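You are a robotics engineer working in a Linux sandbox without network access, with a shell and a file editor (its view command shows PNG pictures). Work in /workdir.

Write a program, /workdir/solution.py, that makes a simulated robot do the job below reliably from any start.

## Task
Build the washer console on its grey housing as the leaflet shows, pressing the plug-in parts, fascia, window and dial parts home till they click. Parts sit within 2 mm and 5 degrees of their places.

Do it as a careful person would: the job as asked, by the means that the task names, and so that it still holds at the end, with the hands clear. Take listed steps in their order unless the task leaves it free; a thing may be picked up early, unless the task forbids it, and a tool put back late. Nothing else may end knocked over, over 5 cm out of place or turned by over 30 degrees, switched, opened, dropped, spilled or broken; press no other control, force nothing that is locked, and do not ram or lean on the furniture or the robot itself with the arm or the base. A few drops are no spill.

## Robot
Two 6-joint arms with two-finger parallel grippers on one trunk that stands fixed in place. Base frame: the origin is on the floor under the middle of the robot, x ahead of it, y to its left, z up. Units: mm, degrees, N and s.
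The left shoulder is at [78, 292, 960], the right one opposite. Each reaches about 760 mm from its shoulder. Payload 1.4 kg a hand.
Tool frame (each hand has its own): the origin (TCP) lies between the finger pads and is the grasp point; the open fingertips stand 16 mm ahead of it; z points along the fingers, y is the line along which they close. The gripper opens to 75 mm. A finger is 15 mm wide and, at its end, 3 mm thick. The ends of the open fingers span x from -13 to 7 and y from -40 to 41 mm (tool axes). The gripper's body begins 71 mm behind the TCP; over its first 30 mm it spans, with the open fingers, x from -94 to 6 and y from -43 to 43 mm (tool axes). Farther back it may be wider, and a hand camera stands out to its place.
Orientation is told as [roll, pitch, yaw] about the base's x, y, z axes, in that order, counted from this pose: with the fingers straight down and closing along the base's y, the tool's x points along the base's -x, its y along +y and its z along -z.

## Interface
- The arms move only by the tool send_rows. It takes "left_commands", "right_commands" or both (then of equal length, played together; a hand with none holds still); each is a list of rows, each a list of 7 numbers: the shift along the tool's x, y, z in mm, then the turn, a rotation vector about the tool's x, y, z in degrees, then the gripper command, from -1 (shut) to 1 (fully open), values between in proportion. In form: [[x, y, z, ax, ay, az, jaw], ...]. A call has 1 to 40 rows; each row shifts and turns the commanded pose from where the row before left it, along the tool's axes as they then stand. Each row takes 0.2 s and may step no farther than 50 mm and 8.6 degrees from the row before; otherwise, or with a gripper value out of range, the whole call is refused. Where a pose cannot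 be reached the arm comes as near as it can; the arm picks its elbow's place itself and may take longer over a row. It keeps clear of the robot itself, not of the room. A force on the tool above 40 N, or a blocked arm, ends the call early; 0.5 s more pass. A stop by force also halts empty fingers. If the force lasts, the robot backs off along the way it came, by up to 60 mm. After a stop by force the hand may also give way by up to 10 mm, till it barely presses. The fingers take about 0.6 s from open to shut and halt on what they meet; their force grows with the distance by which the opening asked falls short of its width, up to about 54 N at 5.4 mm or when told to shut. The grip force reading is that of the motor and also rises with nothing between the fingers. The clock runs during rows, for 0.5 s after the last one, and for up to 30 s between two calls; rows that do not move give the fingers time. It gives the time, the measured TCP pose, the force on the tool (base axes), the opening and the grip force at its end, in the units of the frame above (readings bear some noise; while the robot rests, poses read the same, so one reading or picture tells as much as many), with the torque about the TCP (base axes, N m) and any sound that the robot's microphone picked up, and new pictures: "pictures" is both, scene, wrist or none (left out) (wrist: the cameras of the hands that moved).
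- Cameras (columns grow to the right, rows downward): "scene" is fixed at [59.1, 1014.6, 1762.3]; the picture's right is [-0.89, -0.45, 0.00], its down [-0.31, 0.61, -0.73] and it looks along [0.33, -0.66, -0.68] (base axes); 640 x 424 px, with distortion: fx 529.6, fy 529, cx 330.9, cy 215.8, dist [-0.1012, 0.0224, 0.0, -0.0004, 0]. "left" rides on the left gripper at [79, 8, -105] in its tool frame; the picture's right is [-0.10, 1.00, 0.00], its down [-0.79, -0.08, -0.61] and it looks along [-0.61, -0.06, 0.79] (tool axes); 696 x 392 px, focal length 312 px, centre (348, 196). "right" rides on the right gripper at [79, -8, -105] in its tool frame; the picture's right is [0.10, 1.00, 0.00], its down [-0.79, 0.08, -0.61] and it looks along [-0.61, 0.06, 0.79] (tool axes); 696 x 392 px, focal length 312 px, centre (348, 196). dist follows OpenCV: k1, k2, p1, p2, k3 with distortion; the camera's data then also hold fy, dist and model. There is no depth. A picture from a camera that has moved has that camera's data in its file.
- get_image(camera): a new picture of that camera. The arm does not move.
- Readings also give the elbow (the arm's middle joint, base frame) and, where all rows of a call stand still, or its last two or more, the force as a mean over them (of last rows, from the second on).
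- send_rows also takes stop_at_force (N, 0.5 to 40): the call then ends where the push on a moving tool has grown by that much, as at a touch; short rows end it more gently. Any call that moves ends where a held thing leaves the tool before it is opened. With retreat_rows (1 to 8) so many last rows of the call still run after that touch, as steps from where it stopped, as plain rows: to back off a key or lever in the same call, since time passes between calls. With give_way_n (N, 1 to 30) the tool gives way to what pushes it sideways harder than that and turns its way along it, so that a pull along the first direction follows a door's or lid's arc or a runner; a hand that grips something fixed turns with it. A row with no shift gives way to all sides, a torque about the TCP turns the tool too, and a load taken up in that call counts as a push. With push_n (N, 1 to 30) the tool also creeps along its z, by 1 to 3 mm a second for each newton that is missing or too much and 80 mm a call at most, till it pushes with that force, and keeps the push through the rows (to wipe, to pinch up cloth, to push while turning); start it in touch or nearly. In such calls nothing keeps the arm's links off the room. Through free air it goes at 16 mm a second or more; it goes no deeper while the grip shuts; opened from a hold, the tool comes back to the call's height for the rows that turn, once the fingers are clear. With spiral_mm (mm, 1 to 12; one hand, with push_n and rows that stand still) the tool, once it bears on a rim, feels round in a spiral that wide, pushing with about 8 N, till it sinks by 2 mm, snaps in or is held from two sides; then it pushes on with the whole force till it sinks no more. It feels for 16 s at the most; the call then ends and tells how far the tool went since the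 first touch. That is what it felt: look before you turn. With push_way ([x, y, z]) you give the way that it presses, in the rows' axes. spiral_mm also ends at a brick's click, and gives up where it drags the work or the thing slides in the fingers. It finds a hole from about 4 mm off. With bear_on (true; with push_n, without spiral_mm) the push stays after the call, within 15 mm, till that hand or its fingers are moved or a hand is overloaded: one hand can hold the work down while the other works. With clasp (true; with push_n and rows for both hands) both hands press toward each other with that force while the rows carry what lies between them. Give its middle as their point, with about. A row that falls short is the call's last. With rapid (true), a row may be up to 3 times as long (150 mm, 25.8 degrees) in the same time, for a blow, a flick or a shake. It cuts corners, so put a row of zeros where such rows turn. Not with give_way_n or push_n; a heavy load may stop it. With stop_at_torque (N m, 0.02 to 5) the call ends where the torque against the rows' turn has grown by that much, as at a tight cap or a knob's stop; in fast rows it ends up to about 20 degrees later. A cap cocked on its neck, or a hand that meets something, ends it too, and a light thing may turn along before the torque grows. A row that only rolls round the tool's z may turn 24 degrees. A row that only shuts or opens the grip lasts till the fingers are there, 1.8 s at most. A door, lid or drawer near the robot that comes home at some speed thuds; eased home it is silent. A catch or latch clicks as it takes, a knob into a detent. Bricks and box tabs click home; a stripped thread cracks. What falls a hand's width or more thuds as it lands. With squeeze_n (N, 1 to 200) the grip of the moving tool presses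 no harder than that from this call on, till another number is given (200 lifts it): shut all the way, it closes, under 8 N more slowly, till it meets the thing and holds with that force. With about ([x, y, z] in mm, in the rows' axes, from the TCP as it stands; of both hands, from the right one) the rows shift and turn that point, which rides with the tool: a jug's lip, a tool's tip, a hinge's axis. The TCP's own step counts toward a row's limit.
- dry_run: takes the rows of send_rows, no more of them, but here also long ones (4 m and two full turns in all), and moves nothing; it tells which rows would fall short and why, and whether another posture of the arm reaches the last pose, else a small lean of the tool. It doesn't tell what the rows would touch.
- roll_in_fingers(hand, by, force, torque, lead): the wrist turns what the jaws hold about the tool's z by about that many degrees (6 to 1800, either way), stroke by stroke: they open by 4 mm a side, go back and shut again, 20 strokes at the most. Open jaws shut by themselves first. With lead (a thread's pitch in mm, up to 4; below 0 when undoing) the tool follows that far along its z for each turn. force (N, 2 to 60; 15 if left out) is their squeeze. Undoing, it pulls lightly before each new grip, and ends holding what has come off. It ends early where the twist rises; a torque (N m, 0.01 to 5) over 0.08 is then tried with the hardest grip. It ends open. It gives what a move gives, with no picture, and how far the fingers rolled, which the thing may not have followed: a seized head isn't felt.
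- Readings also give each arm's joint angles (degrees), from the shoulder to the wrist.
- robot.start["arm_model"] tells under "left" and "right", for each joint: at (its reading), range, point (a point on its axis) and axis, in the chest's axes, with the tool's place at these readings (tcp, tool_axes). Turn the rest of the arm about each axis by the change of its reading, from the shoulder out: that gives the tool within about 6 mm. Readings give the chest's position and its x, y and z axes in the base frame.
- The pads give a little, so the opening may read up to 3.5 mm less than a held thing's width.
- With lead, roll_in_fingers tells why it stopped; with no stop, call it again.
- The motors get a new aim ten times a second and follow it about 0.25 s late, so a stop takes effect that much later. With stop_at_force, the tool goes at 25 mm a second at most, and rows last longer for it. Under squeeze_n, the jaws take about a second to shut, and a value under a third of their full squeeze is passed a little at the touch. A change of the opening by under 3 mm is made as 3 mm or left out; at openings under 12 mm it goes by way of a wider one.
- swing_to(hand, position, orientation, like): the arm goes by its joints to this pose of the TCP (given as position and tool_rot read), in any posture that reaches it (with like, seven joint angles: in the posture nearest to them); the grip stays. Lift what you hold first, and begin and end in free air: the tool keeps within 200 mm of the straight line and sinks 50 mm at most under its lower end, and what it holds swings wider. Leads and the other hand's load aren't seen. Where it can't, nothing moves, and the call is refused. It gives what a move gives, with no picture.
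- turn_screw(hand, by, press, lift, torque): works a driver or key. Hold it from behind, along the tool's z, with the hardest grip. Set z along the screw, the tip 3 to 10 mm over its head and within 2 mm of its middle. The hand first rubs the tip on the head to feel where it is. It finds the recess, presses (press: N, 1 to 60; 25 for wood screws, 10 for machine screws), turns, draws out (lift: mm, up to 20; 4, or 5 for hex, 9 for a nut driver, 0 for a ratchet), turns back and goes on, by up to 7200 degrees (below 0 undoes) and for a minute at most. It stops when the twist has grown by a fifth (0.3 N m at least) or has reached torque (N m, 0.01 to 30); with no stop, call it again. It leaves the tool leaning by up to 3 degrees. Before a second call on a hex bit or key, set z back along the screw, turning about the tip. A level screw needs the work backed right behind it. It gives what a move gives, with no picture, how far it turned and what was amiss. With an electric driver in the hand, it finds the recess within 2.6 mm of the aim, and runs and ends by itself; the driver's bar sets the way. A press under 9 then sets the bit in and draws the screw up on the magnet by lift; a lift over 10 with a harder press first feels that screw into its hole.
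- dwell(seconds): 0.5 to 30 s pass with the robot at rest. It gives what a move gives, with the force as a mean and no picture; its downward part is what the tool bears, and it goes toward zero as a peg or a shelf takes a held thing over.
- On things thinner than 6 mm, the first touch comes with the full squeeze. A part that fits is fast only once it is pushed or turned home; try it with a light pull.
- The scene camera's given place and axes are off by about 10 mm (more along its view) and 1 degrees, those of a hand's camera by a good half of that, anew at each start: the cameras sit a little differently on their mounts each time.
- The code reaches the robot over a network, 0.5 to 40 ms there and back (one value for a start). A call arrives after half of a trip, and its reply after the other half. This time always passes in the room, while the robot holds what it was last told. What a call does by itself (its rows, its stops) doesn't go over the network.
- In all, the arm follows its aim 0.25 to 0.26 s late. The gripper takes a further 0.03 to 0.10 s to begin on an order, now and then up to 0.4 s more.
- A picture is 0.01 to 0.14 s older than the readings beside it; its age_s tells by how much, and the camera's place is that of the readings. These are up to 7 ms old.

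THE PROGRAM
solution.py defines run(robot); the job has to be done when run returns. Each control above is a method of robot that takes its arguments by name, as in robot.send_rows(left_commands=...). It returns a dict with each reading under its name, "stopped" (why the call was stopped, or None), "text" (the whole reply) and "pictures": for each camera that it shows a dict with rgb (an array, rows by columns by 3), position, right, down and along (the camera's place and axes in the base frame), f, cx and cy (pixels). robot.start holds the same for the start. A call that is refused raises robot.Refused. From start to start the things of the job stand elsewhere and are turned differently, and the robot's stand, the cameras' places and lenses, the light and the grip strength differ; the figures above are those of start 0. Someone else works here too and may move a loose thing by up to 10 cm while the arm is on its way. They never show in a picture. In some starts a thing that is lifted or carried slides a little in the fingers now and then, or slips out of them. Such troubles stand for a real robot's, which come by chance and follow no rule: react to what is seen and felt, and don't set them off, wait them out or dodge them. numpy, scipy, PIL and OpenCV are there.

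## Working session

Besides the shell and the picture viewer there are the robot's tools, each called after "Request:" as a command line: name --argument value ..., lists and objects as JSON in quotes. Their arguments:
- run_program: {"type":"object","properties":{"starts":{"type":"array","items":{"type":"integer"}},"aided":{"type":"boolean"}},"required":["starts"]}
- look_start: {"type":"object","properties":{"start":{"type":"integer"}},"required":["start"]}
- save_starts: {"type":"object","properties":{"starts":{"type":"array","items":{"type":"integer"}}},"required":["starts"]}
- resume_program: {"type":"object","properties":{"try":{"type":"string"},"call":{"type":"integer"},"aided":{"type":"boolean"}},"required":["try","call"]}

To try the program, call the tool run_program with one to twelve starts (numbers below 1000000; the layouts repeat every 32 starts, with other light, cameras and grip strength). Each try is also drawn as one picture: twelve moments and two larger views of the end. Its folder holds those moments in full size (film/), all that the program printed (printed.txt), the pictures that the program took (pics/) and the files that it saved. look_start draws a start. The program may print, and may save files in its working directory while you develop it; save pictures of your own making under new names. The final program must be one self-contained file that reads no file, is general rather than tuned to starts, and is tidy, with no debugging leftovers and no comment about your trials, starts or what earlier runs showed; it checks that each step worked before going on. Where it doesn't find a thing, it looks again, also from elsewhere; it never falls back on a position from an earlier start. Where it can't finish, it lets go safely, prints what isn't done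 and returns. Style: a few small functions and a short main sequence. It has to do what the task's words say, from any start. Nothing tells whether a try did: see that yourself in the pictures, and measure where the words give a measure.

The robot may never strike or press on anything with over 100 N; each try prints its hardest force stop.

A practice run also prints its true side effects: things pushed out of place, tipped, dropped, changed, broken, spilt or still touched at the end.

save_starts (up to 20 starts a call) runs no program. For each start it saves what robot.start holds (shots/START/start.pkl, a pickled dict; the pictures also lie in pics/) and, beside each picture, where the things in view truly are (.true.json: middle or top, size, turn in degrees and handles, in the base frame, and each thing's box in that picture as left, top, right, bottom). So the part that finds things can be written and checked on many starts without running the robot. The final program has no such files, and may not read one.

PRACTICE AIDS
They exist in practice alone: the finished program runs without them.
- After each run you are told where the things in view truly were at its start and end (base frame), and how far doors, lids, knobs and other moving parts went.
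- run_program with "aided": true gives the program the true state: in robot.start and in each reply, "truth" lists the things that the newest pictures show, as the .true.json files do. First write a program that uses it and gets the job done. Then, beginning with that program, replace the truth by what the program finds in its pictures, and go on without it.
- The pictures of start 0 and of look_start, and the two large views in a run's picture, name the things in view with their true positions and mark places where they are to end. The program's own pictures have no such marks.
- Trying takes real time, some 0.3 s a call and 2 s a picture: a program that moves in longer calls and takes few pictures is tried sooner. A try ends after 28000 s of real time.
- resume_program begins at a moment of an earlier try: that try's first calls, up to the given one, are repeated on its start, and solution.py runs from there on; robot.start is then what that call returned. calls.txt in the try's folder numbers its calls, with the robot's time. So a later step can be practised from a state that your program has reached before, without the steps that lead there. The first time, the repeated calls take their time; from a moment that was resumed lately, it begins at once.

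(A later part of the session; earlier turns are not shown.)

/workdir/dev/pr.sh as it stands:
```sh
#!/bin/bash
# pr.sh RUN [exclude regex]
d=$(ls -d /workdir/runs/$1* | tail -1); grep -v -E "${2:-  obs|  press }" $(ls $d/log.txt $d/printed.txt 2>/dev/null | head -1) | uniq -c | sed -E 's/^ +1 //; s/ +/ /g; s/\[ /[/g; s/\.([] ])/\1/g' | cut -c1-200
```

Request:
run_program --starts '[104,105,106,107]'

```text
start 104: the program ran to its end; ended at 2661 s after 1167 calls; force stops 0; side effects: none; picture: runs/047_start104/film.png
truly, at the start (base frame, mm): console housing middle [393.0, 52.0, 749.0], turned -88.0 degrees; circuit board middle [315.0, 50.0, 763.0], turned -90.0 degrees; key frame middle [615.0, 275.0, 746.0], turned -5.0 degrees; red push key middle [317.0, -131.0, 755.0], turned -114.0 degrees; grey push key middle [247.0, 200.0, 755.0], turned -82.0 degrees; grey push key middle [230.0, -297.0, 755.0], turned -96.0 degrees; grey push key middle [210.0, 176.0, 755.0], turned 105.0 degrees; green push key middle [190.0, -89.0, 755.0], turned 95.0 degrees; light ring middle [246.0, -99.0, 751.0], turned 44.0 degrees; console fascia middle [499.0, 71.0, 756.0], turned 84.0 degrees; relay middle [583.0, 150.0, 747.0], turned -59.0 degrees; relay middle [335.0, 242.0, 747.0], turned -172.0 degrees; film capacitor middle [207.0, -35.0, 745.0], turned 134.0 degrees; time display middle [385.0, 460.0, 746.0], turned -71.0 degrees; selector rotor middle [214.0, 88.0, 750.0], turned -156.0 degrees; display window middle [458.0, -250.0, 754.0], turned -89.0 degrees
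truly, at the end (base frame, mm): console housing middle [397.0, 52.0, 749.0], turned -89.0 degrees; circuit board middle [397.0, 51.0, 759.0], turned -89.0 degrees; key frame middle [385.0, 115.0, 756.0], turned -89.0 degrees; red push key middle [384.0, 167.0, 768.0], turned 112.0 degrees; blue push key middle [384.0, 146.0, 768.0], turned 28.0 degrees; grey push key middle [383.0, 79.0, 772.0], turned 163.0 degrees; grey push key middle [386.0, 105.0, 768.0], turned 164.0 degrees; grey push key middle [384.0, 125.0, 768.0], turned 16.0 degrees; green push key middle [190.0, -89.0, 755.0], turned 95.0 degrees; light ring middle [400.0, -58.0, 761.0], turned -132.0 degrees; console fascia middle [499.0, 71.0, 756.0], turned 84.0 degrees; relay middle [408.0, 136.0, 760.0], turned 91.0 degrees; relay middle [407.0, 170.0, 760.0], turned 92.0 degrees; film capacitor middle [409.0, 104.0, 760.0], turned 91.0 degrees; time display middle [398.0, 6.0, 764.0], turned -89.0 degrees; selector rotor middle [400.0, -58.0, 772.0], turned 146.0 degrees
Stopped: the grey key can't be found. Not built in: grey key, green key, fascia, window, bezel, knob, cap.
cpu 464 real 1717 mem 635; 708 stopped in row 24 (left hand): the held thing left the tool; the commanded pose is now the measured one; 709 the rotor has slipped out; 982 the grey key has moved

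start 105: the program ran to its end; ended at 2236 s after 1287 calls; force stops 0; side effects: none; picture: runs/047_start105/film.png
truly, at the start (base frame, mm): console housing middle [405.0, 34.0, 749.0], turned -92.0 degrees; circuit board middle [281.0, 87.0, 763.0], turned -94.0 degrees; key frame middle [576.0, 39.0, 746.0], turned -98.0 degrees; red push key middle [321.0, 265.0, 755.0], turned -90.0 degrees; blue push key middle [338.0, -29.0, 755.0], turned 63.0 degrees; grey push key middle [193.0, -111.0, 755.0], turned -97.0 degrees; grey push key middle [269.0, -118.0, 755.0], turned 60.0 degrees; grey push key middle [338.0, 78.0, 755.0], turned 53.0 degrees; green push key middle [220.0, 126.0, 755.0], turned -43.0 degrees; light ring middle [248.0, -206.0, 751.0], turned 77.0 degrees; console fascia middle [497.0, 63.0, 756.0], turned -86.0 degrees; relay middle [596.0, 208.0, 747.0], turned -78.0 degrees; relay middle [207.0, 376.0, 747.0], turned 86.0 degrees; film capacitor middle [204.0, 72.0, 745.0], turned -121.0 degrees; buzzer middle [662.0, 286.0, 748.0], turned 52.0 degrees; time display middle [230.0, 304.0, 746.0], turned 173.0 degrees
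truly, at the end (base frame, mm): console housing middle [408.0, 32.0, 749.0], turned -93.0 degrees; circuit board middle [408.0, 32.0, 759.0], turned -93.0 degrees; key frame middle [399.0, 96.0, 756.0], turned -93.0 degrees; red push key middle [321.0, 265.0, 755.0], turned -90.0 degrees; blue push key middle [338.0, -29.0, 755.0], turned 63.0 degrees; grey push key middle [193.0, -111.0, 755.0], turned -97.0 degrees; grey push key middle [269.0, -118.0, 755.0], turned 60.0 degrees; grey push key middle [338.0, 78.0, 755.0], turned 53.0 degrees; green push key middle [220.0, 126.0, 755.0], turned -43.0 degrees; light ring middle [248.0, -206.0, 751.0], turned 77.0 degrees; console fascia middle [497.0, 63.0, 756.0], turned -86.0 degrees; relay middle [424.0, 115.0, 760.0], turned 88.0 degrees; relay middle [426.0, 150.0, 760.0], turned 88.0 degrees; film capacitor middle [423.0, 84.0, 760.0], turned 88.0 degrees; buzzer middle [422.0, 57.0, 759.0], turned 53.0 degrees; time display middle [320.0, -103.0, 746.0], turned 120.0 degrees
Stopped: no clear way for the right arm. Not built in: display, rotor, light ring, red key, blue key, grey key, grey key, grey key, green key, fascia, window, bezel, knob, cap.
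cpu 471 real 1554 mem 623; 229 the relay has moved; 260 stopped in row 11 (left hand): the held thing left the tool; the commanded pose is now the measured one; 261 the relay has slipped out; 349 stopped in row 3 (right hand): the arm was blocked; the commanded pose is now the measured one; 536 stopped in row 3 (right hand): the arm was blocked; the commanded pose is now the measured one

start 106: the program ran to its end; ended at 3194 s after 1461 calls; force stops 0; side effects: none; picture: runs/047_start106/film.png
truly, at the start (base frame, mm): console housing middle [459.0, 9.0, 749.0], turned -91.0 degrees; circuit board middle [342.0, 45.0, 763.0], turned -73.0 degrees; key frame middle [541.0, 385.0, 746.0], turned 175.0 degrees; red push key middle [285.0, 218.0, 755.0], turned 154.0 degrees; blue push key middle [365.0, 218.0, 755.0], turned -40.0 degrees; grey push key middle [245.0, -119.0, 755.0], turned -38.0 degrees; grey push key middle [248.0, -264.0, 755.0], turned 147.0 degrees; grey push key middle [336.0, -135.0, 755.0], turned -71.0 degrees; green push key middle [293.0, -182.0, 755.0], turned 95.0 degrees; light ring middle [329.0, -258.0, 751.0], turned 137.0 degrees; console fascia middle [569.0, -7.0, 756.0], turned -92.0 degrees; relay middle [658.0, 203.0, 747.0], turned -60.0 degrees; relay middle [617.0, 262.0, 747.0], turned -12.0 degrees; film capacitor middle [551.0, 233.0, 745.0], turned 17.0 degrees; buzzer middle [634.0, 49.0, 748.0], turned 146.0 degrees; time display middle [331.0, 319.0, 746.0], turned -96.0 degrees
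truly, at the end (base frame, mm): console housing middle [463.0, 8.0, 749.0], turned -92.0 degrees; circuit board middle [463.0, 9.0, 759.0], turned -92.0 degrees; grey push key middle [454.0, 83.0, 768.0], turned -175.0 degrees; grey push key middle [453.0, 62.0, 768.0], turned 99.0 degrees; grey push key middle [452.0, 41.0, 768.0], turned -73.0 degrees; green push key middle [452.0, 20.0, 768.0], turned 33.0 degrees; light ring middle [460.0, -101.0, 761.0], turned 81.0 degrees; console fascia middle [463.0, 8.0, 761.0], turned -92.0 degrees; time display middle [461.0, -37.0, 764.0], turned -92.0 degrees; display window middle [461.0, -38.0, 779.0], turned 88.0 degrees; dial bezel middle [459.0, -101.0, 779.0], turned 116.0 degrees; programme grip middle [459.0, -101.0, 794.0], turned 34.0 degrees; centre cap middle [459.0, -101.0, 805.0], turned -36.0 degrees; plug-in parts holder middle [470.0, 262.0, 746.0], turned -90.0 degrees; trim holder middle [460.0, -248.0, 746.0], turned -90.0 degrees
cpu 542 real 2224 mem 633; 1050 stopped in row 1 (right hand): the held thing left the tool; the commanded pose is now the measured one; 1052 the fascia has slipped out; 1069 the fascia has moved; 1386 the cap does not go in

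start 107: the program ran to its end; ended at 3236 s after 1430 calls; force stops 0; side effects: none; picture: runs/047_start107/film.png
truly, at the start (base frame, mm): console housing middle [412.0, -4.0, 749.0], turned -95.0 degrees; circuit board middle [323.0, 15.0, 763.0], turned -93.0 degrees; key frame middle [257.0, 302.0, 746.0], turned -21.0 degrees; red push key middle [214.0, 142.0, 755.0], turned -169.0 degrees; blue push key middle [229.0, 96.0, 755.0], turned -9.0 degrees; grey push key middle [262.0, 184.0, 755.0], turned 90.0 degrees; grey push key middle [413.0, -181.0, 755.0], turned 166.0 degrees; grey push key middle [257.0, -19.0, 755.0], turned 145.0 degrees; green push key middle [573.0, 29.0, 755.0], turned -87.0 degrees; light ring middle [665.0, -194.0, 751.0], turned 47.0 degrees; console fascia middle [504.0, 1.0, 756.0], turned -91.0 degrees; relay middle [547.0, 191.0, 747.0], turned -8.0 degrees; relay middle [610.0, 8.0, 747.0], turned 92.0 degrees; film capacitor middle [392.0, 403.0, 745.0], turned 36.0 degrees; buzzer middle [589.0, 213.0, 748.0], turned 129.0 degrees; time display middle [458.0, 394.0, 746.0], turned 82.0 degrees
truly, at the end (base frame, mm): console housing middle [421.0, -3.0, 749.0], turned -96.0 degrees; circuit board middle [421.0, -2.0, 759.0], turned -96.0 degrees; red push key middle [421.0, 114.0, 768.0], turned -98.0 degrees; blue push key middle [419.0, 93.0, 768.0], turned -137.0 degrees; grey push key middle [415.0, 52.0, 768.0], turned -37.0 degrees; grey push key middle [412.0, 31.0, 768.0], turned -154.0 degrees; grey push key middle [417.0, 72.0, 768.0], turned 15.0 degrees; green push key middle [411.0, 10.0, 768.0], turned -139.0 degrees; light ring middle [410.0, -112.0, 761.0],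 turned 86.0 degrees; console fascia middle [421.0, -3.0, 761.0], turned -96.0 degrees; time display middle [416.0, -48.0, 764.0], turned -96.0 degrees; display window middle [416.0, -48.0, 779.0], turned -96.0 degrees; dial bezel middle [409.0, -112.0, 779.0], turned -89.0 degrees; programme grip middle [410.0, -112.0, 794.0], turned -140.0 degrees; centre cap middle [410.0, -112.0, 805.0], turned -63.0 degrees; plug-in parts holder middle [420.0, 262.0, 746.0], turned -90.0 degrees
cpu 526 real 2178 mem 646; 1402 the cap lies in its seat but has not clicked; poke cap True
```

```bash
cd /workdir; dev/pr.sh 047_start104 "  obs|  press |glide" | grep -v "clear way" | awk '$1>=965' | head -60; echo; dev/pr.sh 047_start105 "  obs|  press " | awk '$1>=300' | grep -v -E "there|guess|lined|misfit|load" | head -70 | cut -c1-220
```

```text
 970 found grey key [231 -296 754] yaw -19 tilt 1 moved 2.2 0 best 0.34
 970 MOVE grey key right w 14 final leans 11 10
 974 there edges 0.36 share 0.81 moved [-0.3 -0.4 -0 ]
 982 TROUBLE the grey key has moved
 982 there edges 0.09 share 0.52 moved [0.4 0 0 ]
 985 recovered
 994 found grey key [231 -296 754] yaw -94 tilt 1 moved 0.5 0 best 0.36
 994 MOVE grey key right w 14 final leans 11 10
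 999 there edges 0.25 share 0.80 moved [0.2 -0.2 0 ]
1005 there edges 0.20 share 0.71 moved [0.5 0.2 0 ]
1007 shut 12.50
1009 taken w 12.50 in hand [-0.1 -0 -0.1 0.1 -0.1 0.1]
1013 watcher [211.4 213.7 126.4]
1015 guess 0.47 [-0.1 0.1 0 0.3 0.1 0 ]
1015 load [0.2 -0 -0 -0.2 -2 -0 ] sup 0.46 base 0.47 w 12.50
1019 lined [0.7 0.6 -1.2 0.5 -0.3 -0.2]
1022 misfit fit_in [4.2 10.5] [-4.1 -1.1 10.3 -1.3 0.9 -0.1]
1025 guess 0.39 [0.1 0.1 -0 0.3 -0.1 -0 ]
1025 load [0 0 0.1 0.1 -1 0 ] sup 0.39 base 0.48 w 12.50
1029 lined [-0.2 -0.2 0.6 -0.4 0 0.1]
1032 misfit fit_in [1.3 1.6] [-0.7 1 1.5 0.5 -0.1 -0 ]
1037 guess 0.48 [0.2 0.4 0.9 1.4 -0.9 0 ]
1037 misfit is_seated [0.3 1.2] [0.1 0.3 1 1.5 -1.1 0 ]
1039 CHECKPOINT DONE grey key cpu 407 real 1564 mem 635
1050 found grey key [248 199 754] yaw 0 tilt 0 moved 0.2 2 best 0.38
1050 MOVE grey key left w 14 final leans 5 5
1054 there edges 0.38 share 0.84 moved [-0.3 0.4 0 ]
1060 there edges 0.16 share 0.83 moved [0.1 0.2 0 ]
1062 shut 12.90
1064 taken w 12.50 in hand [-0.2 -0 -0.7 0.2 -0.7 -0.2]
1068 watcher [0.1 -301.5 125.8]
1070 guess 0.31 [0.2 2.6 -6.2 -0.7 -0.3 -0 ]
1072 load [-3.7 -0.1 5.9 0.4 0.3 0.1] sup 0.39 base 0.50 w 12.50
1075 lined [-0.3 0.2 -1.1 0.4 0.1 0.1]
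1078 misfit fit_in [1.6 2.6] [-1.6 -0.5 2.5 -0.3 0.4 0.2]
1083 guess 0.39 [0.3 -0.3 6.9 -1.3 -0.9 -0 ]
1083 misfit is_seated [0.5 7.1] [0.5 -0.2 7 -1.4 -0.7 0 ]
1163 SWEEP 18
1165 recovered

 311 found relay [309 -162 747] yaw -1 tilt 90 moved 1.3 1 best 0.60
 311 MOVE relay right w 19 final leans 35 55
 326 shut 18.00
 328 taken w 18.00 in hand [-0.5 -0.1 0.6 0.3 -1.5 0.3]
 332 watcher [119.7 210.1 122.8]
 349 # snap stopped in row 3 (right hand): the arm was blocked; the commanded pose is now the measured one
 349 TROUBLE stopped in row 3 (right hand): the arm was blocked; the commanded pose is now the measured one
 350 PRESS True
 353 CHECKPOINT DONE relay cpu 184 real 589 mem 623
 355 glide r [13.1 -4.3 -7.1] [-0.1 -0.2 0.4]
 365 found relay [598 208 747] yaw -79 tilt 90 moved 0.6 1 best 0.63
 365 MOVE relay left w 19 via [560 212] tilt 90 leans 20 20
 380 shut 18.20
 382 taken w 18.20 in hand [-1.6 -0 -1.9 0.2 0.1 -0 ]
 403 found relay [561 223 747] yaw -178 tilt 90 moved 1.0 2 best 0.58
 403 MOVE relay left w 19 final leans 35 55
 417 shut 18.00
 419 taken w 18.00 in hand [-0.5 -0.1 0.4 -0.1 4 -0.1]
 423 glide r [-0.1 1.2 -12.2] [-0.8 -0.2 -0.4]
 423 watcher [53.3 -183.9 109.1]
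 446 glide r [11.6 -3 -6.5] [-0.3 -0.6 -0.6]
 449 # snap 
 450 PRESS True
 453 CHECKPOINT DONE relay cpu 212 real 748 mem 623
 462 found capacitor [205 72 745] yaw -120 tilt 90 moved 0.5 2 best 0.57
 462 MOVE capacitor right w 18 via [385 -352] tilt 90 leans 15 15
 479 shut 17.30
 481 taken w 17.30 in hand [-0.4 -0 0.2 0.2 -1.6 0 ]
 500 found capacitor [381 -361 745] yaw -32 tilt 90 moved 1.1 2 best 0.37
 500 MOVE capacitor right w 18 final leans 35 55
 514 shut 17.00
 516 taken w 17.00 in hand [-0.4 -0 0.6 -0.2 1.8 -0 ]
 520 watcher [119.7 211.7 122.6]
 536 # snap stopped in row 3 (right hand): the arm was blocked; the commanded pose is now the measured one
 536 TROUBLE stopped in row 3 (right hand): the arm was blocked; the commanded pose is now the measured one
 537 PRESS True
 540 CHECKPOINT DONE capacitor cpu 236 real 893 mem 623
 542 glide r [13.3 -2.4 -4.5] [0.5 -0.2 0.3]
 551 found buzzer [664 286 748] yaw -0 tilt 0 moved 0.3 1 best 0.53
 551 MOVE buzzer left w 14 final leans 30 30
 565 shut 12.70
 567 taken w 12.70 in hand [1.8 -0.1 1.6 0.3 -3.1 -0.1]
 571 watcher [-206.6 -215.3 154.5]
 582 glide r [13 -2 -4.4] [-0.3 0.5 0 ]
 585 # snap 
 586 PRESS True
 589 CHECKPOINT DONE buzzer cpu 247 real 969 mem 623
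 599 found display [232 305 746] yaw 173 tilt 23 moved 1.5 1 best 0.62
 599 MOVE display left w 50 via [257 451] tilt 22 leans 28 27
 613 shut 49.20
 615 taken w 49.20 in hand [-0.2 0 0.3 -0.1 0.5 -0.2]
 635 found display [261 450 746] yaw 60 tilt 22 moved 0.7 0 best 0.65
 635 MOVE display left w 24 final leans 22 0
 649 shut 23.30
 651 taken w 23.30 in hand [0.5 -0.1 -0.8 -0.8 0.3 0.1]
 655 glide r [-4.9 0.8 -32.8] [2.3 0.3 -0.3]
 655 watcher [154.4 -260.4 88.6]
 668 TROUBLE no clear way for the right arm [579 -138 848] [240 -514 920] [408 -15 783] route (row 1: the arm can't take that pose from this posture; short by 15.0 mm an route (row 1: the arm can't ta
 671 put aside display
 675 TROUBLE no clear way for the right arm [579 -138 849] [240 -514 920] [408 -15 809] route (row 1: the arm can't take that pose from this posture; short by 15.0 mm an route (row 1: the arm can't ta
 684 recovered
 688 TROUBLE no clear way for the right arm [579 -138 849] [240 -514 920] [343 24 792] route (row 1: the arm can't take that pose from this posture; short by 15.0 mm an route (row 1: the arm can't tak
 695 TROUBLE no clear way for the right arm [579 -138 849] [240 -514 920] [302 35 789] route (row 1: the arm can't take that pose from this posture; short by 15.0 mm an route (row 1: the arm can't tak
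 703 TROUBLE no clear way for the right arm [579 -138 849] [240 -514 920] [355 24 826] route (row 1: the arm can't take that pose from this posture; short by 15.0 mm an route (row 1: the arm can't tak
 706 found display [342 24 746] yaw -92 tilt 22 moved 3.5 21 best 0.68
 706 MOVE display right w 24 final leans 22 0
 713 TROUBLE no clear way for the right arm [580 -138 852] [335 25 803] [240 513 919] route (row 1: the arm can't take that pose from this posture; short by 12.0 mm an route (row 1: the arm can't take
 715 recovered
 719 TROUBLE no clear way for the right arm [582 -137 856] [240 -514 920] [240 514 919] route (row 1: the arm can't take that pose from this posture; short by 10.0 mm an route (row 1: the arm can't ta
 726 TROUBLE no clear way for the right arm [582 -137 856] [240 -514 920] [333 22 824] route (row 1: the arm can't take that pose from this posture; short by 10.0 mm an route (row 1: the arm can't tak
```

```bash
cd /workdir; ls src; wc -l src/*; cat src/a_geom.py src/b_solid.py src/c_parts.py
```

```text
a_geom.py
b_solid.py
c_parts.py
d_view.py
e_arm.py
f_plan.py
g_see.py
h_calib.py
i_find.py
j_look.py
k_work.py
    90 src/a_geom.py
   157 src/b_solid.py
   203 src/c_parts.py
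   218 src/d_view.py
   229 src/e_arm.py
   313 src/f_plan.py
    97 src/g_see.py
    85 src/h_calib.py
   221 src/i_find.py
   139 src/j_look.py
   268 src/k_work.py
  2020 total
"""Builds the washer console as its leaflet shows.

Every part has a small solid model. The hand cameras fit these models to the edges in their pictures,
which gives where the hand, what it holds and the work truly are. Units: mm, N and degrees.
"""
import collections
import contextlib
import functools
import itertools
import re

import cv2
import numpy as np
from scipy import ndimage
from scipy.spatial import ConvexHull
from scipy.spatial.transform import Rotation

TABLE = 740.0
UP = np.array([0.0, 0.0, 1.0])


class Trouble(Exception):
    """Something did not work, and may be tried again."""


class Lost(Exception):
    """The job can't be finished."""


# ---------------------------------------------------------------- poses (4 x 4 matrices)

def shift(x=0.0, y=0.0, z=0.0):
    T = np.eye(4)
    T[:3, 3] = x, y, z
    return T


def turn(axis, degrees):
    """A turn, or an array of turns, about the x, y or z axis (0, 1, 2)."""
    c, s = np.cos(np.radians(degrees)), np.sin(np.radians(degrees))
    i, j = (axis + 1) % 3, (axis + 2) % 3
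    T = np.zeros(np.shape(c) + (4, 4)) + np.eye(4)
    T[..., i, i], T[..., i, j], T[..., j, i], T[..., j, j] = c, -s, s, c
    return T


def twist(v):
    """The pose given by a shift and a rotation vector."""
    T = shift(*v[:3])
    T[:3, :3] = cv2.Rodrigues(np.radians(np.asarray(v[3:], float)))[0]
    return T


def untwist(T):
    return np.r_[T[:3, 3], Rotation.from_matrix(T[:3, :3]).as_rotvec(degrees=True)]


def raised(T, by):
    return shift(z=by) @ T


def inv(T):
    out = np.eye(4)
    out[:3, :3] = T[:3, :3].T
    out[:3, 3] = -T[:3, :3].T @ T[:3, 3]
    return out


def apply(T, points):
    return np.asarray(points, float) @ T[:3, :3].T + T[:3, 3]


def length(v):
    return np.sqrt(np.sum(np.square(v), axis=-1))


def unit(v):
    return v / np.maximum(length(v), 1e-9)[..., None]


def heading(v):
    return np.degrees(np.arctan2(v[1], v[0]))


def angle(a, b):
    return np.degrees(np.arccos(np.clip(np.dot(a, b), -1, 1)))


def wrap(degrees):
    return (degrees + 180) % 360 - 180


# ---------------------------------------------------------------- solid models

class Solid:
    """A convex solid, less its holes. `disc` (x, y, radius) makes it an upright cylinder."""

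    def __init__(self, corners, planes, lines, colour, holes=(), disc=None):
        self.corners, self.planes = np.array(corners, float), np.array(planes, float)
        self.lines, self.colour, self.holes, self.disc = lines, np.array(colour, float), holes, disc
        self.middle = (self.corners.min(0) + self.corners.max(0)) / 2
        self.radius = length(self.corners - self.middle).max()
        self.rims, self.clear = self._rims(), SEE_THROUGH.get(colour, 0)

    def _rims(self):
        """Points on the sharp edges, with the edges' directions."""
        out = [np.zeros((0, 6))] + [line_points(a, b) for a, b in self.lines]
        if self.disc:
            x, y, r = self.disc
            a = np.linspace(0, 2 * np.pi, int(8 + 2 * round(r)), endpoint=False)
            c, s, o = np.cos(a), np.sin(a), 0 * a
            out += [np.c_[x + r * c, y + r * s, o + z, -s, c, o] for z in self.corners[[0, -1], 2]]
        return np.vstack(out)

    def edges(self, eye):
        """The edge points as seen from `eye`, with those of the holes."""
        out = [self.rims] + [hole.edges(eye) for hole in self.holes]
        if self.disc:
            x, y, r = self.disc
            far = np.hypot(eye[0] - x, eye[1] - y)
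            for side in (-1, 1) if far > r else ():
                a = np.arctan2(eye[1] - y, eye[0] - x) + side * np.arccos(r / far)
                out.append(line_points(*[(x + r * np.cos(a), y + r * np.sin(a), z) for z in self.corners[[0, -1], 2]]))
        return np.vstack(out)

    def span(self, eye, rays):
        """Where the rays enter and leave the solid, and its normals there."""
        rate = rays @ self.planes[:, :3].T
        rate[np.abs(rate) < 1e-9] = 1e-9
        t = (self.planes[:, 3] - self.planes[:, :3] @ eye) / rate
        near, far = np.where(rate < 0, t, -1e9), np.where(rate > 0, t, 1e9)
        t0, t1 = near.max(1), far.min(1)
        n0, n1 = self.planes[near.argmax(1), :3], self.planes[far.argmin(1), :3]
        if self.disc:
            off, flat = eye[:2] - self.disc[:2], rays[:, :2]
            a, b = np.sum(flat * flat, 1) + 1e-12, flat @ off
            square = b * b - a * (off @ off - self.disc[2] ** 2)
            root = np.sqrt(np.maximum(square, 0))
            for t, n, sign in ((t0, n0, -1), (t1, n1, 1)):
                side = (sign * root - b) / a
                on = sign * side < sign * t
                t[on] = side[on]
                n[on] = np.c_[(off + flat[on] * side[on, None]) / self.disc[2], np.zeros(on.sum())]
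            t1[square <= 0] = -1e9
        return t0, t1, n0, n1

    def hit(self, eye, rays):
        """Distance to the surface along each ray (inf for a miss), its normal, and whether it is in a hole."""
        t, leave, normal, _ = self.span(eye, rays)
        inner = np.zeros(len(rays), bool)
        for hole in self.holes:
            h0, h1, _, wall = hole.span(eye, rays)
            through = (h0 <= t + 1e-3) & (h1 > t)
            t[through], normal[through] = h1[through], -wall[through]
            inner |= through
        return np.where((t < leave - 1e-3) & (t > 0), t, np.inf), normal, inner

    def distance(self, points, faces=slice(None)):
        """About how far the points lie outside the solid."""
        d = (points @ self.planes[faces, :3].T - self.planes[faces, 3]).max(1, initial=-1e9)
        if self.disc:
            d = np.maximum(d, length(points[:, :2] - self.disc[:2]) - self.disc[2])
        for hole in self.holes:
            level = np.abs(points[:, 2] - hole.middle[2]) < np.ptp(hole.corners[:, 2]) / 2 + 1
            d = np.where(level, np.maximum(d, -hole.distance(points, hole.planes[:, 2] == 0)), d)
        return d

    def moved(self, by):
        return Solid(self.corners + by, np.c_[self.planes[:, :3], self.planes[:, 3] + self.planes[:, :3] @ by],
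                     [(a + by, b + by) for a, b in self.lines], tuple(self.colour), [hole.moved(by) for hole in self.holes],
                     self.disc and (*(self.disc[:2] + by[:2]), self.disc[2]))


def line_points(a, b):
    a, b = np.array(a, float), np.array(b, float)
    size = round(length(b - a) / 4) * 4 + 1
    count = int(max(2, size / np.clip(size / 8, 2, 6)))
    part = (np.arange(count)[:, None] + 0.5) / count
    return np.c_[a + part * (b - a), np.tile(unit(b - a), (count, 1))]


def box(x, y, long, wide, z0, z1, colour=(0, 0, 0), holes=()):
    low, high = np.array([x - long / 2, y - wide / 2, z0]), np.array([x + long / 2, y + wide / 2, z1])
    corners = [np.where(pick, high, low) for pick in itertools.product((0, 1), repeat=3)]
    lines = [(corners[i], corners[i + bit]) for bit in (1, 2, 4) for i in range(8) if not i & bit]
    return Solid(corners, np.r_[np.c_[np.eye(3), high], np.c_[-np.eye(3), -low]], lines, colour, holes)


def disc(x, y, across, z0, z1, colour=(0, 0, 0), holes=()):
    r, around = across / 2, np.linspace(0, 2 * np.pi, 12, endpoint=False)
    corners = [(x + r * np.cos(a), y + r * np.sin(a), z) for z in (z0, z1) for a in around]
    return Solid(corners, [(0, 0, 1, z1), (0, 0, -1, -z0)], [], colour, holes, (x, y, r))


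def hull(corners, lines, colour, holes=()):
    planes = np.unique(ConvexHull(corners).equations.round(4), axis=0) * [1, 1, 1, -1]
    return Solid(corners, planes, [(corners[i], corners[j]) for i, j in lines], colour, holes)


def cone(below, above, z0, z1, colour, holes=()):
    corners = [apply(turn(2, yaw), (across / 2, 0, z)) for yaw in range(0, 360, 15) for across, z in ((below, z0), (above, z1))]
    return hull(corners, [(i - 2, i) for i in range(len(corners))], colour, holes)


def skin(solids, spacing):
    """Points on the boxes around the solids."""
    points = []
    for solid in solids:
        low, high = solid.corners.min(0), solid.corners.max(0)
        lines = [np.linspace(a, b, int((b - a) / spacing) + 2) for a, b in zip(low, high)]
        grid = np.stack(np.meshgrid(*lines), -1).reshape(-1, 3)
        points.append(grid[((grid == low) | (grid == high)).any(1)])
    return np.vstack(points)


class Body:
    """Solids at a pose."""

    def __init__(self, solids, pose):
        self.solids, self.pose = solids, pose

    def corners(self):
        return apply(self.pose, np.vstack([solid.corners for solid in self.solids]))

    def distance(self, points):
        local = apply(inv(self.pose), points)
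        return np.min([solid.distance(local) for solid in self.solids], axis=0)


def cast(bodies, eye, rays):
    """For each unit ray: how far it goes, the colour that it should meet, and which body (-1: the table)."""
    depth = np.where(rays[:, 2] < -1e-3, (TABLE - 1 - eye[2]) / np.minimum(rays[:, 2], -1e-3), 1e5)
    colour, which = np.tile(BLUE_TOP, (len(rays), 1)), np.full(len(rays), -1)
    for number, body in sorted(enumerate(bodies), key=lambda pair: pair[1].solids[0].clear):
        R, behind = body.pose[:3, :3], depth.copy() if body.solids[0].clear else depth
        local_eye, local = R.T @ (eye - body.pose[:3, 3]), rays @ R
        for solid in body.solids:
            to = solid.middle - local_eye
            near = np.flatnonzero(to @ to - (local @ to) ** 2 < solid.radius ** 2)
            if len(near):
                t, normal, inner = solid.hit(local_eye, local[near])
                first = t < behind[near]
                up, near = (normal[first] @ R[2]).clip(-0.2)[:, None], near[first]
                light = (SIDE_LIGHT + (1 - SIDE_LIGHT) * up) * np.where(inner[first], 0.75, 1)[:, None]
                colour[near] += (solid.colour * light - colour[near]) * (1 - solid.clear)
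                depth[near], which[near] = t[first], number
    return depth, colour, which


# ---------------------------------------------------------------- the things of the job
# Each is modelled as it stands when built in: x toward the dial, y away from the keys, z up from its foot.

BLUE_TOP, SIDE_LIGHT = np.array([103.0, 120, 139]), np.array([0.42, 0.445, 0.47])
BLACK, DARK, GREY, WHITE = (45, 46, 46), (61, 63, 63), (134, 139, 140), (222, 226, 227)
PAPER, CREAM, CHROME, SMOKED, HAZY = (230, 226, 208), (214, 212, 193), (175, 177, 175), (62, 78, 78), (60, 62, 66)
BRASS, PINK, GREEN, PURPLE = (160, 138, 75), (200, 159, 161), (58, 105, 72), (78, 69, 102)
ORANGE, YELLOW, TEAL, NAVY, SLATE = (198, 112, 57), (203, 182, 66), (94, 182, 178), (60, 83, 133), (86, 90, 92)
MIRROR = (100, 100, 100)  # an upright mirror shows what lies under it, as if it were clear
SEE_THROUGH = {SMOKED: 0.25, HAZY: 0.72, MIRROR: 0.95}
KEY_COLOURS = {"red": (177, 64, 62), "blue": (60, 101, 168), "grey": (141, 146, 150), "green": (68, 152, 86)}
KEYS = [(-63.5 + 21 * (i - 2.5), -11.5) for i in range(6)]
PIN = (79, 16)  # the red pin that tells the housing's ends apart
ROUND = 24


class Kind:
    """A kind of thing.

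    turns: in how many ways it can be turned about z and look the same
    rests: the tilts, about x and then y, in which it can lie, the likeliest first
    grips: where the pads go (x, y, z), the width there, the closing line's heading and the fingers' depth
    entry: how far above its place it first meets what takes it
    loose: how far above its place it may be let go
    """

    def __init__(self, solids, colour, turns=1, rests=((0, 0),), grips=(), entry=0, loose=0, rough=False, lifts=(0,), vague=1):
        self.solids, self.colour, self.turns, self.grips = solids, np.array(colour, float), turns, grips
        self.entry, self.loose, self.rough, self.lifts, self.vague = entry, loose, rough, lifts, vague
        corners = np.vstack([solid.corners for solid in solids])
        self.middle = (corners.min(0) + corners.max(0)) / 2
        self.radius, self.height = length(corners - self.middle).max(), corners[:, 2].max()
        self.large = self.radius > 60
        self.level = 0 if rough else solids[0].corners[:, 2].max() if self.large else 5
        self.bulk = np.prod(np.sort(np.ptp(corners, axis=0))[1:]) * (0.8 if turns == ROUND else 1)
        self.skin, points = skin(solids[:1], 40), skin(solids, 1 + self.radius / 15)
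        self.surface = points[Body(solids, np.eye(4)).distance(points) < 0.3]
        self.foot = corners[corners[:, 2] < 0.1]
        self.foot_size = np.ptp(self.foot[:, :2], axis=0).min() / 2
        tilts = [turn(1, y) @ turn(0, x) @ shift(*-self.middle) for x, y in rests]
        self.rests = [shift(z=-apply(tilt, corners)[:, 2].min()) @ tilt for tilt in tilts]


def socket(x, y, outside, inside, top):
    shape = box if len(outside) == 2 else disc
    return shape(x, y, *outside, 1.6, top, BLACK, [shape(x, y, *inside, 1.6, top)])


def tube(outside, inside, z0, z1, colour):
    return disc(0, 0, outside, z0, z1, colour, [disc(0, 0, inside, z0, z1)])


def board_solids():
    return ([box(0, 0, 281, 47, 0, 1.6, GREEN, [disc(*PIN, 5.4, 0, 1.6)])]
            + [disc(x, y, 8.7, 1.6, 3.4, DARK) for x, y in KEYS]
            + [disc(x, -11.5, 4.2, 1.6, 16.2, CREAM) for x in (-131.5, 4.5)]
            + [socket(x, 12.3, (17, 11.8), (11.6, 6.5), 6.9) for x in (-118, -84)]
            + [socket(-52, 12.3, (18, 10), (13.1, 4.5), 6.9), socket(-25, 12.3, (13.7,), (7.2,), 6.9),
               socket(46, 5.9, (31.2, 9.5), (27.3, 4.2), 13.8), socket(110, 0, (24.7,), (11.8,), 6.6),
               box(5, 12.4, 21.5, 18, 1.6, 21, NAVY), box(5, 12.4, 13.6, 18.3, 1.6, 21.2, (195, 160, 75))])


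def housing_solids():
    return ([box(0, 0, 294, 60, 0, 3.3, GREY), box(0, 0, 288.3, 54.3, 3.3, 11, GREY, [box(0, 0, 282, 48, 3.3, 11)]),
             disc(*PIN, 4.8, 3.3, 16, KEY_COLOURS["red"])]
            + [box(x, 0, 4.1, 48, 3.3, 8, GREY) for x in (-135, -85, -35, 20, 60, 110, 135)])


def fascia_solids():
    holes = [disc(x, y, 15.4, 30, 33) for x, y in KEYS]
    holes += [disc(110, 0, 31.6, 30, 33), box(46, 0, 51.8, 27.7, 30, 33), box(0, 0, 289, 55, 0, 30.01)]
    return [box(0, 0, 294.2, 60.2, 0, 33, WHITE, holes)]


def frame_solids():
    holes = [disc(x + 63.5, 0, 14.4, 0, 11.5) for x, _ in KEYS] + [disc(x, 0, 5, 0, 11.5) for x in (-68, 68)]
    return [box(0, 0, 147.2, 22.3, 0, 11.5, CREAM, holes)]


def display_solids():
    loops = [(x, y) for x in (-10.95, 2.5, 13.95) for y in (-3.55, 3.55)]
    return ([box(0, 0, 49.4, 23.5, 6.5, 15.5, (200, 200, 195)), box(0, 0, 49.41, 23.51, 15.4, 15.6, BLACK),
             box(0, 5.9, 25.2, 3.4, 0, 6.5, BRASS), disc(-20.4, 5.3, 4, 15.6, 15.7, KEY_COLOURS["red"])]
            + [box(x, y, 8, 9.1, 15.6, 15.7, (170, 178, 172), [box(x, y, 4.7, 5.1, 15.65, 15.7)]) for x, y in loops])


def plug_in(long, wide, plug, colour):
    solids = [box(0, 0, long, wide, 5.4, 19.3, colour), box(0, 0, *plug, 0, 5.4, BRASS)]
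    grips = [(0, 0, 14.5, long, 0, 4), (0, 0, 13, long, 0, 2), (0, 0, 15.5, wide, 90, 4)]
    return Kind(solids, colour, 2, ((90, 0), (0, 0), (0, 90), (180, 0)), grips, entry=5.3)


def key(colour):
    return Kind([disc(0, 0, 13.5, 0, 28.4, colour)], colour, ROUND, ((0, 0), (90, 0)), [(0, 0, 24, 14, 0, 4), (0, 0, 22, 14, 0, 2)], 10, 3)


def wedge(wide, deep, high, colour):
    corners = [(x, y, z) for x in (-wide / 2, wide / 2) for y, z in ((0, 0), (deep / 2, high), (deep, 0))]
    return hull(corners, [(0, 3), (0, 1), (3, 4), (1, 4), (1, 2), (4, 5), (2, 5)], colour)


KINDS = {
    "housing": Kind(housing_solids(), GREY),
    "board": Kind(board_solids(), GREEN, grips=[(5, 12.4, 15, 21.5, 0, 7), (5, 12.4, 15, 18, 90, 7)], entry=11, lifts=(0, 12)),
    "key frame": Kind(frame_solids(), CREAM, 2, ((0, 0), (90, 0)), [(0, 0, 8, 22, 90, 4)], 15),
    "relay": plug_in(18.7, 14.6, (11, 4.2), ORANGE),
    "capacitor": plug_in(17.8, 10.6, (12.1, 2.5), YELLOW),
    "buzzer": Kind([disc(0, 0, 13.8, 5.5, 15.3, SLATE), disc(0, 0, 6.6, 0, 5.5, BRASS)], SLATE, ROUND,
                   ((0, 0), (90, 0), (180, 0)), [(0, 0, 11.5, 14, 0, 4), (0, 0, 11.5, 14, 0, 2), (0, 0, 9, 14, 0, 2)], 5.3),
    "display": Kind(display_solids(), BLACK, 1, ((22, 0), (-55, 0), (90, 0), (-90, 0), (180, 0)),
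                    [(0, 0, 12, 50, 0, 4), (0, 0, 12, 50, 0, 2), (0, 0, 12, 24, 90, 4), (0, 0, 12, 24, 90, 2)], 6, vague=1.5),
    "rotor": Kind([disc(0, 0, across, z0, z1, PURPLE) for across, z0, z1 in
                   ((24.7, 5.5, 16.2), (11, 0, 5.5), (13.7, 16.2, 33.2), (8.2, 33.2, 42.6))], PURPLE, ROUND,
                  ((107, 0), (0, 0), (38, 0)), [(0, 0, 27, 14, 0, 5), (0, 0, 27, 14, 0, 2), (0, 0, 12, 25, 0, 4)], 5.3),
    "light ring": Kind([tube(41, 25.6, 0, 21.6, TEAL)], TEAL, ROUND, ((0, 0), (90, 0)),
                       [(0, 0, 16, 41, 0, 6)], 17),
    "fascia": Kind(fascia_solids(), WHITE, grips=[(0, 0, 22, 60, 90, 9), (84, 0, 31.4, 26, 0, 5)], entry=8.5),
    "window": Kind([box(0, 0, 57.7, 33.4, 3, 8.4, HAZY), box(0, 0, 52.4, 27.9, 0, 3, SMOKED)], DARK, 2,
                   grips=[(0, 0, 6, 34, 90, 2), (0, 0, 6, 58, 0, 2)], entry=3, loose=1.5, vague=2),
    "bezel": Kind([tube(44.6, 24.4, 3, 8.4, MIRROR), tube(30, 24.4, 0, 3, MIRROR),
                   cone(44.8, 41.3, 8.4, 10.6, CHROME, [disc(0, 0, 24.4, -50, 10.6)])],
                  CHROME, ROUND, grips=[(0, 0, 6.5, 45, 0, 3), (0, 0, 6.5, 45, 0, 2)], entry=3, loose=1.5, vague=1.3),
    "knob": Kind([disc(0, 0, 33.6, 0, 18, WHITE, [disc(0, 0, 22.4, 13.3, 18)])], WHITE, ROUND,
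                 ((0, 0), (90, 0), (180, 0)), [(0, 0, 12, 34, 0, 5)], 10),
    "cap": Kind([disc(0, 0, 29.2, 3, 8.7, NAVY), disc(0, 0, 21, 0, 3, NAVY), cone(29.2, 26, 8.7, 10.5, NAVY)], NAVY, ROUND,
                grips=[(0, 0, 6.5, 29, 0, 3), (0, 0, 6.5, 29, 0, 2)], entry=3, loose=1.5),
    **{name + " key": key(colour) for name, colour in KEY_COLOURS.items()},
    "plug tray": Kind([box(0, 0, 150, 104, 0, 12.2, PINK, [
        box(-50, -30, 12.2, 7.1, 4, 12.2), box(0, -30, 12.2, 7.1, 4, 12.2), box(50, -30, 13.3, 5.1, 4, 12.2),
        box(-30, 31, 27.5, 5.5, 4, 12.2), disc(50, 25, 8, 4, 12.2)])], PINK),
    "dial tray": Kind([box(0, 0, 156, 116, 0, 12.2, PINK, [
        disc(-40, 30, 32.8, 4, 12.2), disc(-40, -33, 13.1, 4, 12.2), disc(40, -33, 22.8, 4, 12.2),
        box(37, 31, 52, 28, 10, 12.2)])], PINK),
    "board rest": Kind([box(0, 0, 169, 12, 0, 4, DARK)] + [box(x, 0, 11.6, 35.4, 0, 11.4, DARK) for x in (-90, 90)], DARK, 2),
    "leaflet": Kind([wedge(421, 294, 263, PAPER)], PAPER, 2, rough=True),
    "bin": Kind([box(0, 0, 230, 142, 0, 130, DARK)], BLACK, 2, rough=True, vague=2.2),
}

# The leaflet's steps: the part, what takes it, its place there, and where it is pressed till it clicks.
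STEPS = [
    ("board", "housing", (0, 0, 8), None),
    ("key frame", "board", (-63.5, -11.5, 1.6), None),
    ("relay", "board", (-118, 12.3, 1.7), (0, 0)),
    ("relay", "board", (-84, 12.3, 1.7), (0, 0)),
    ("capacitor", "board", (-52, 12.3, 1.7), (0, 0)),
    ("buzzer", "board", (-25, 12.3, 2), (0, 0)),
    ("display", "board", (46, 0, 7.8), (0, 6)),
    ("rotor", "board", (110, 0, 2), (0, 0)),
    ("light ring", "board", (110, 0, 1.6), None),
    *[(colour + " key", "board", (x, y, 4), None)
      for colour, (x, y) in zip(("red", "blue", "grey", "grey", "grey", "green"), KEYS)],
    ("fascia", "housing", (0, 0, 3.3), (0, 0)),
    ("window", "fascia", (46, 0, 30.2), (0, 0)),
    ("bezel", "fascia", (110, 0, 30), (0, 0)),
    ("knob", "rotor", (0, 0, 33.5), (0, 0)),
    ("cap", "knob", (0, 0, 15), (0, 0)),
]


class Thing(Body):
    """A thing on the table or in a hand. `host` is what it has been built onto."""

    def __init__(self, name, pose, kind=None):
        self.name, self.kind, self.host = name, kind or KINDS[name], None
        super().__init__(self.kind.solids, pose)

    def middle(self):
        return apply(self.pose, self.kind.middle)


# ---------------------------------------------------------------- the gripper, in the tool's frame

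FINGER = np.array([(16, -4, 2.9), (-10.7, -26, 7.6), (-53, -54, 25)])  # along it: z, rear edge's x, thickness
PALM = [box(-43.5, 0, 101, 90, -110, -53, BLACK), box(-44, 0, 70, 70, -200, -110, BLACK),
        box(83, 0, 24, 44, -134, -108, BLACK), box(40, 0, 70, 36, -150, -120, BLACK)]


def finger_solids(width):
    solids = []
    for side, piece in itertools.product((-1, 1), (0, 1)):
        corners = [(x, side * (width / 2 + y), z) for z, rear, thick in FINGER[piece:piece + 2]
                   for x, y in ((6, 0), (6, thick), (rear, thick / 2), (rear, 0))]
        solids.append(hull(corners, [(1, 5), (3, 7), (0, 4)] + [(0, 1), (0, 3)] * (piece == 0), (60, 60, 60)))
    return solids


def finger_points(width, levels, spacing):
    points = []
    for z in levels:
        rear, thick = (np.interp(-z, -FINGER[:, 0], FINGER[:, i]) for i in (1, 2))
        points += [(x, side * (width / 2 + y), z) for side in (-1, 1)
                   for x in np.linspace(rear, 6, int((6 - rear) / spacing) + 2)
                   for y in np.linspace(0, thick, int(thick / spacing / 1.5) + 2)]
    return np.array(points)


@functools.cache
def hand_points(width):
    """Close points on the fingers' ends, and sparse ones on the rest of the hand."""
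    return (finger_points(width, np.arange(16, -15, -3), 3),
            np.vstack([finger_points(width, np.linspace(-20, -53, 4), 12), skin(PALM[::2], 16), skin(PALM[1::2], 25)]))
```

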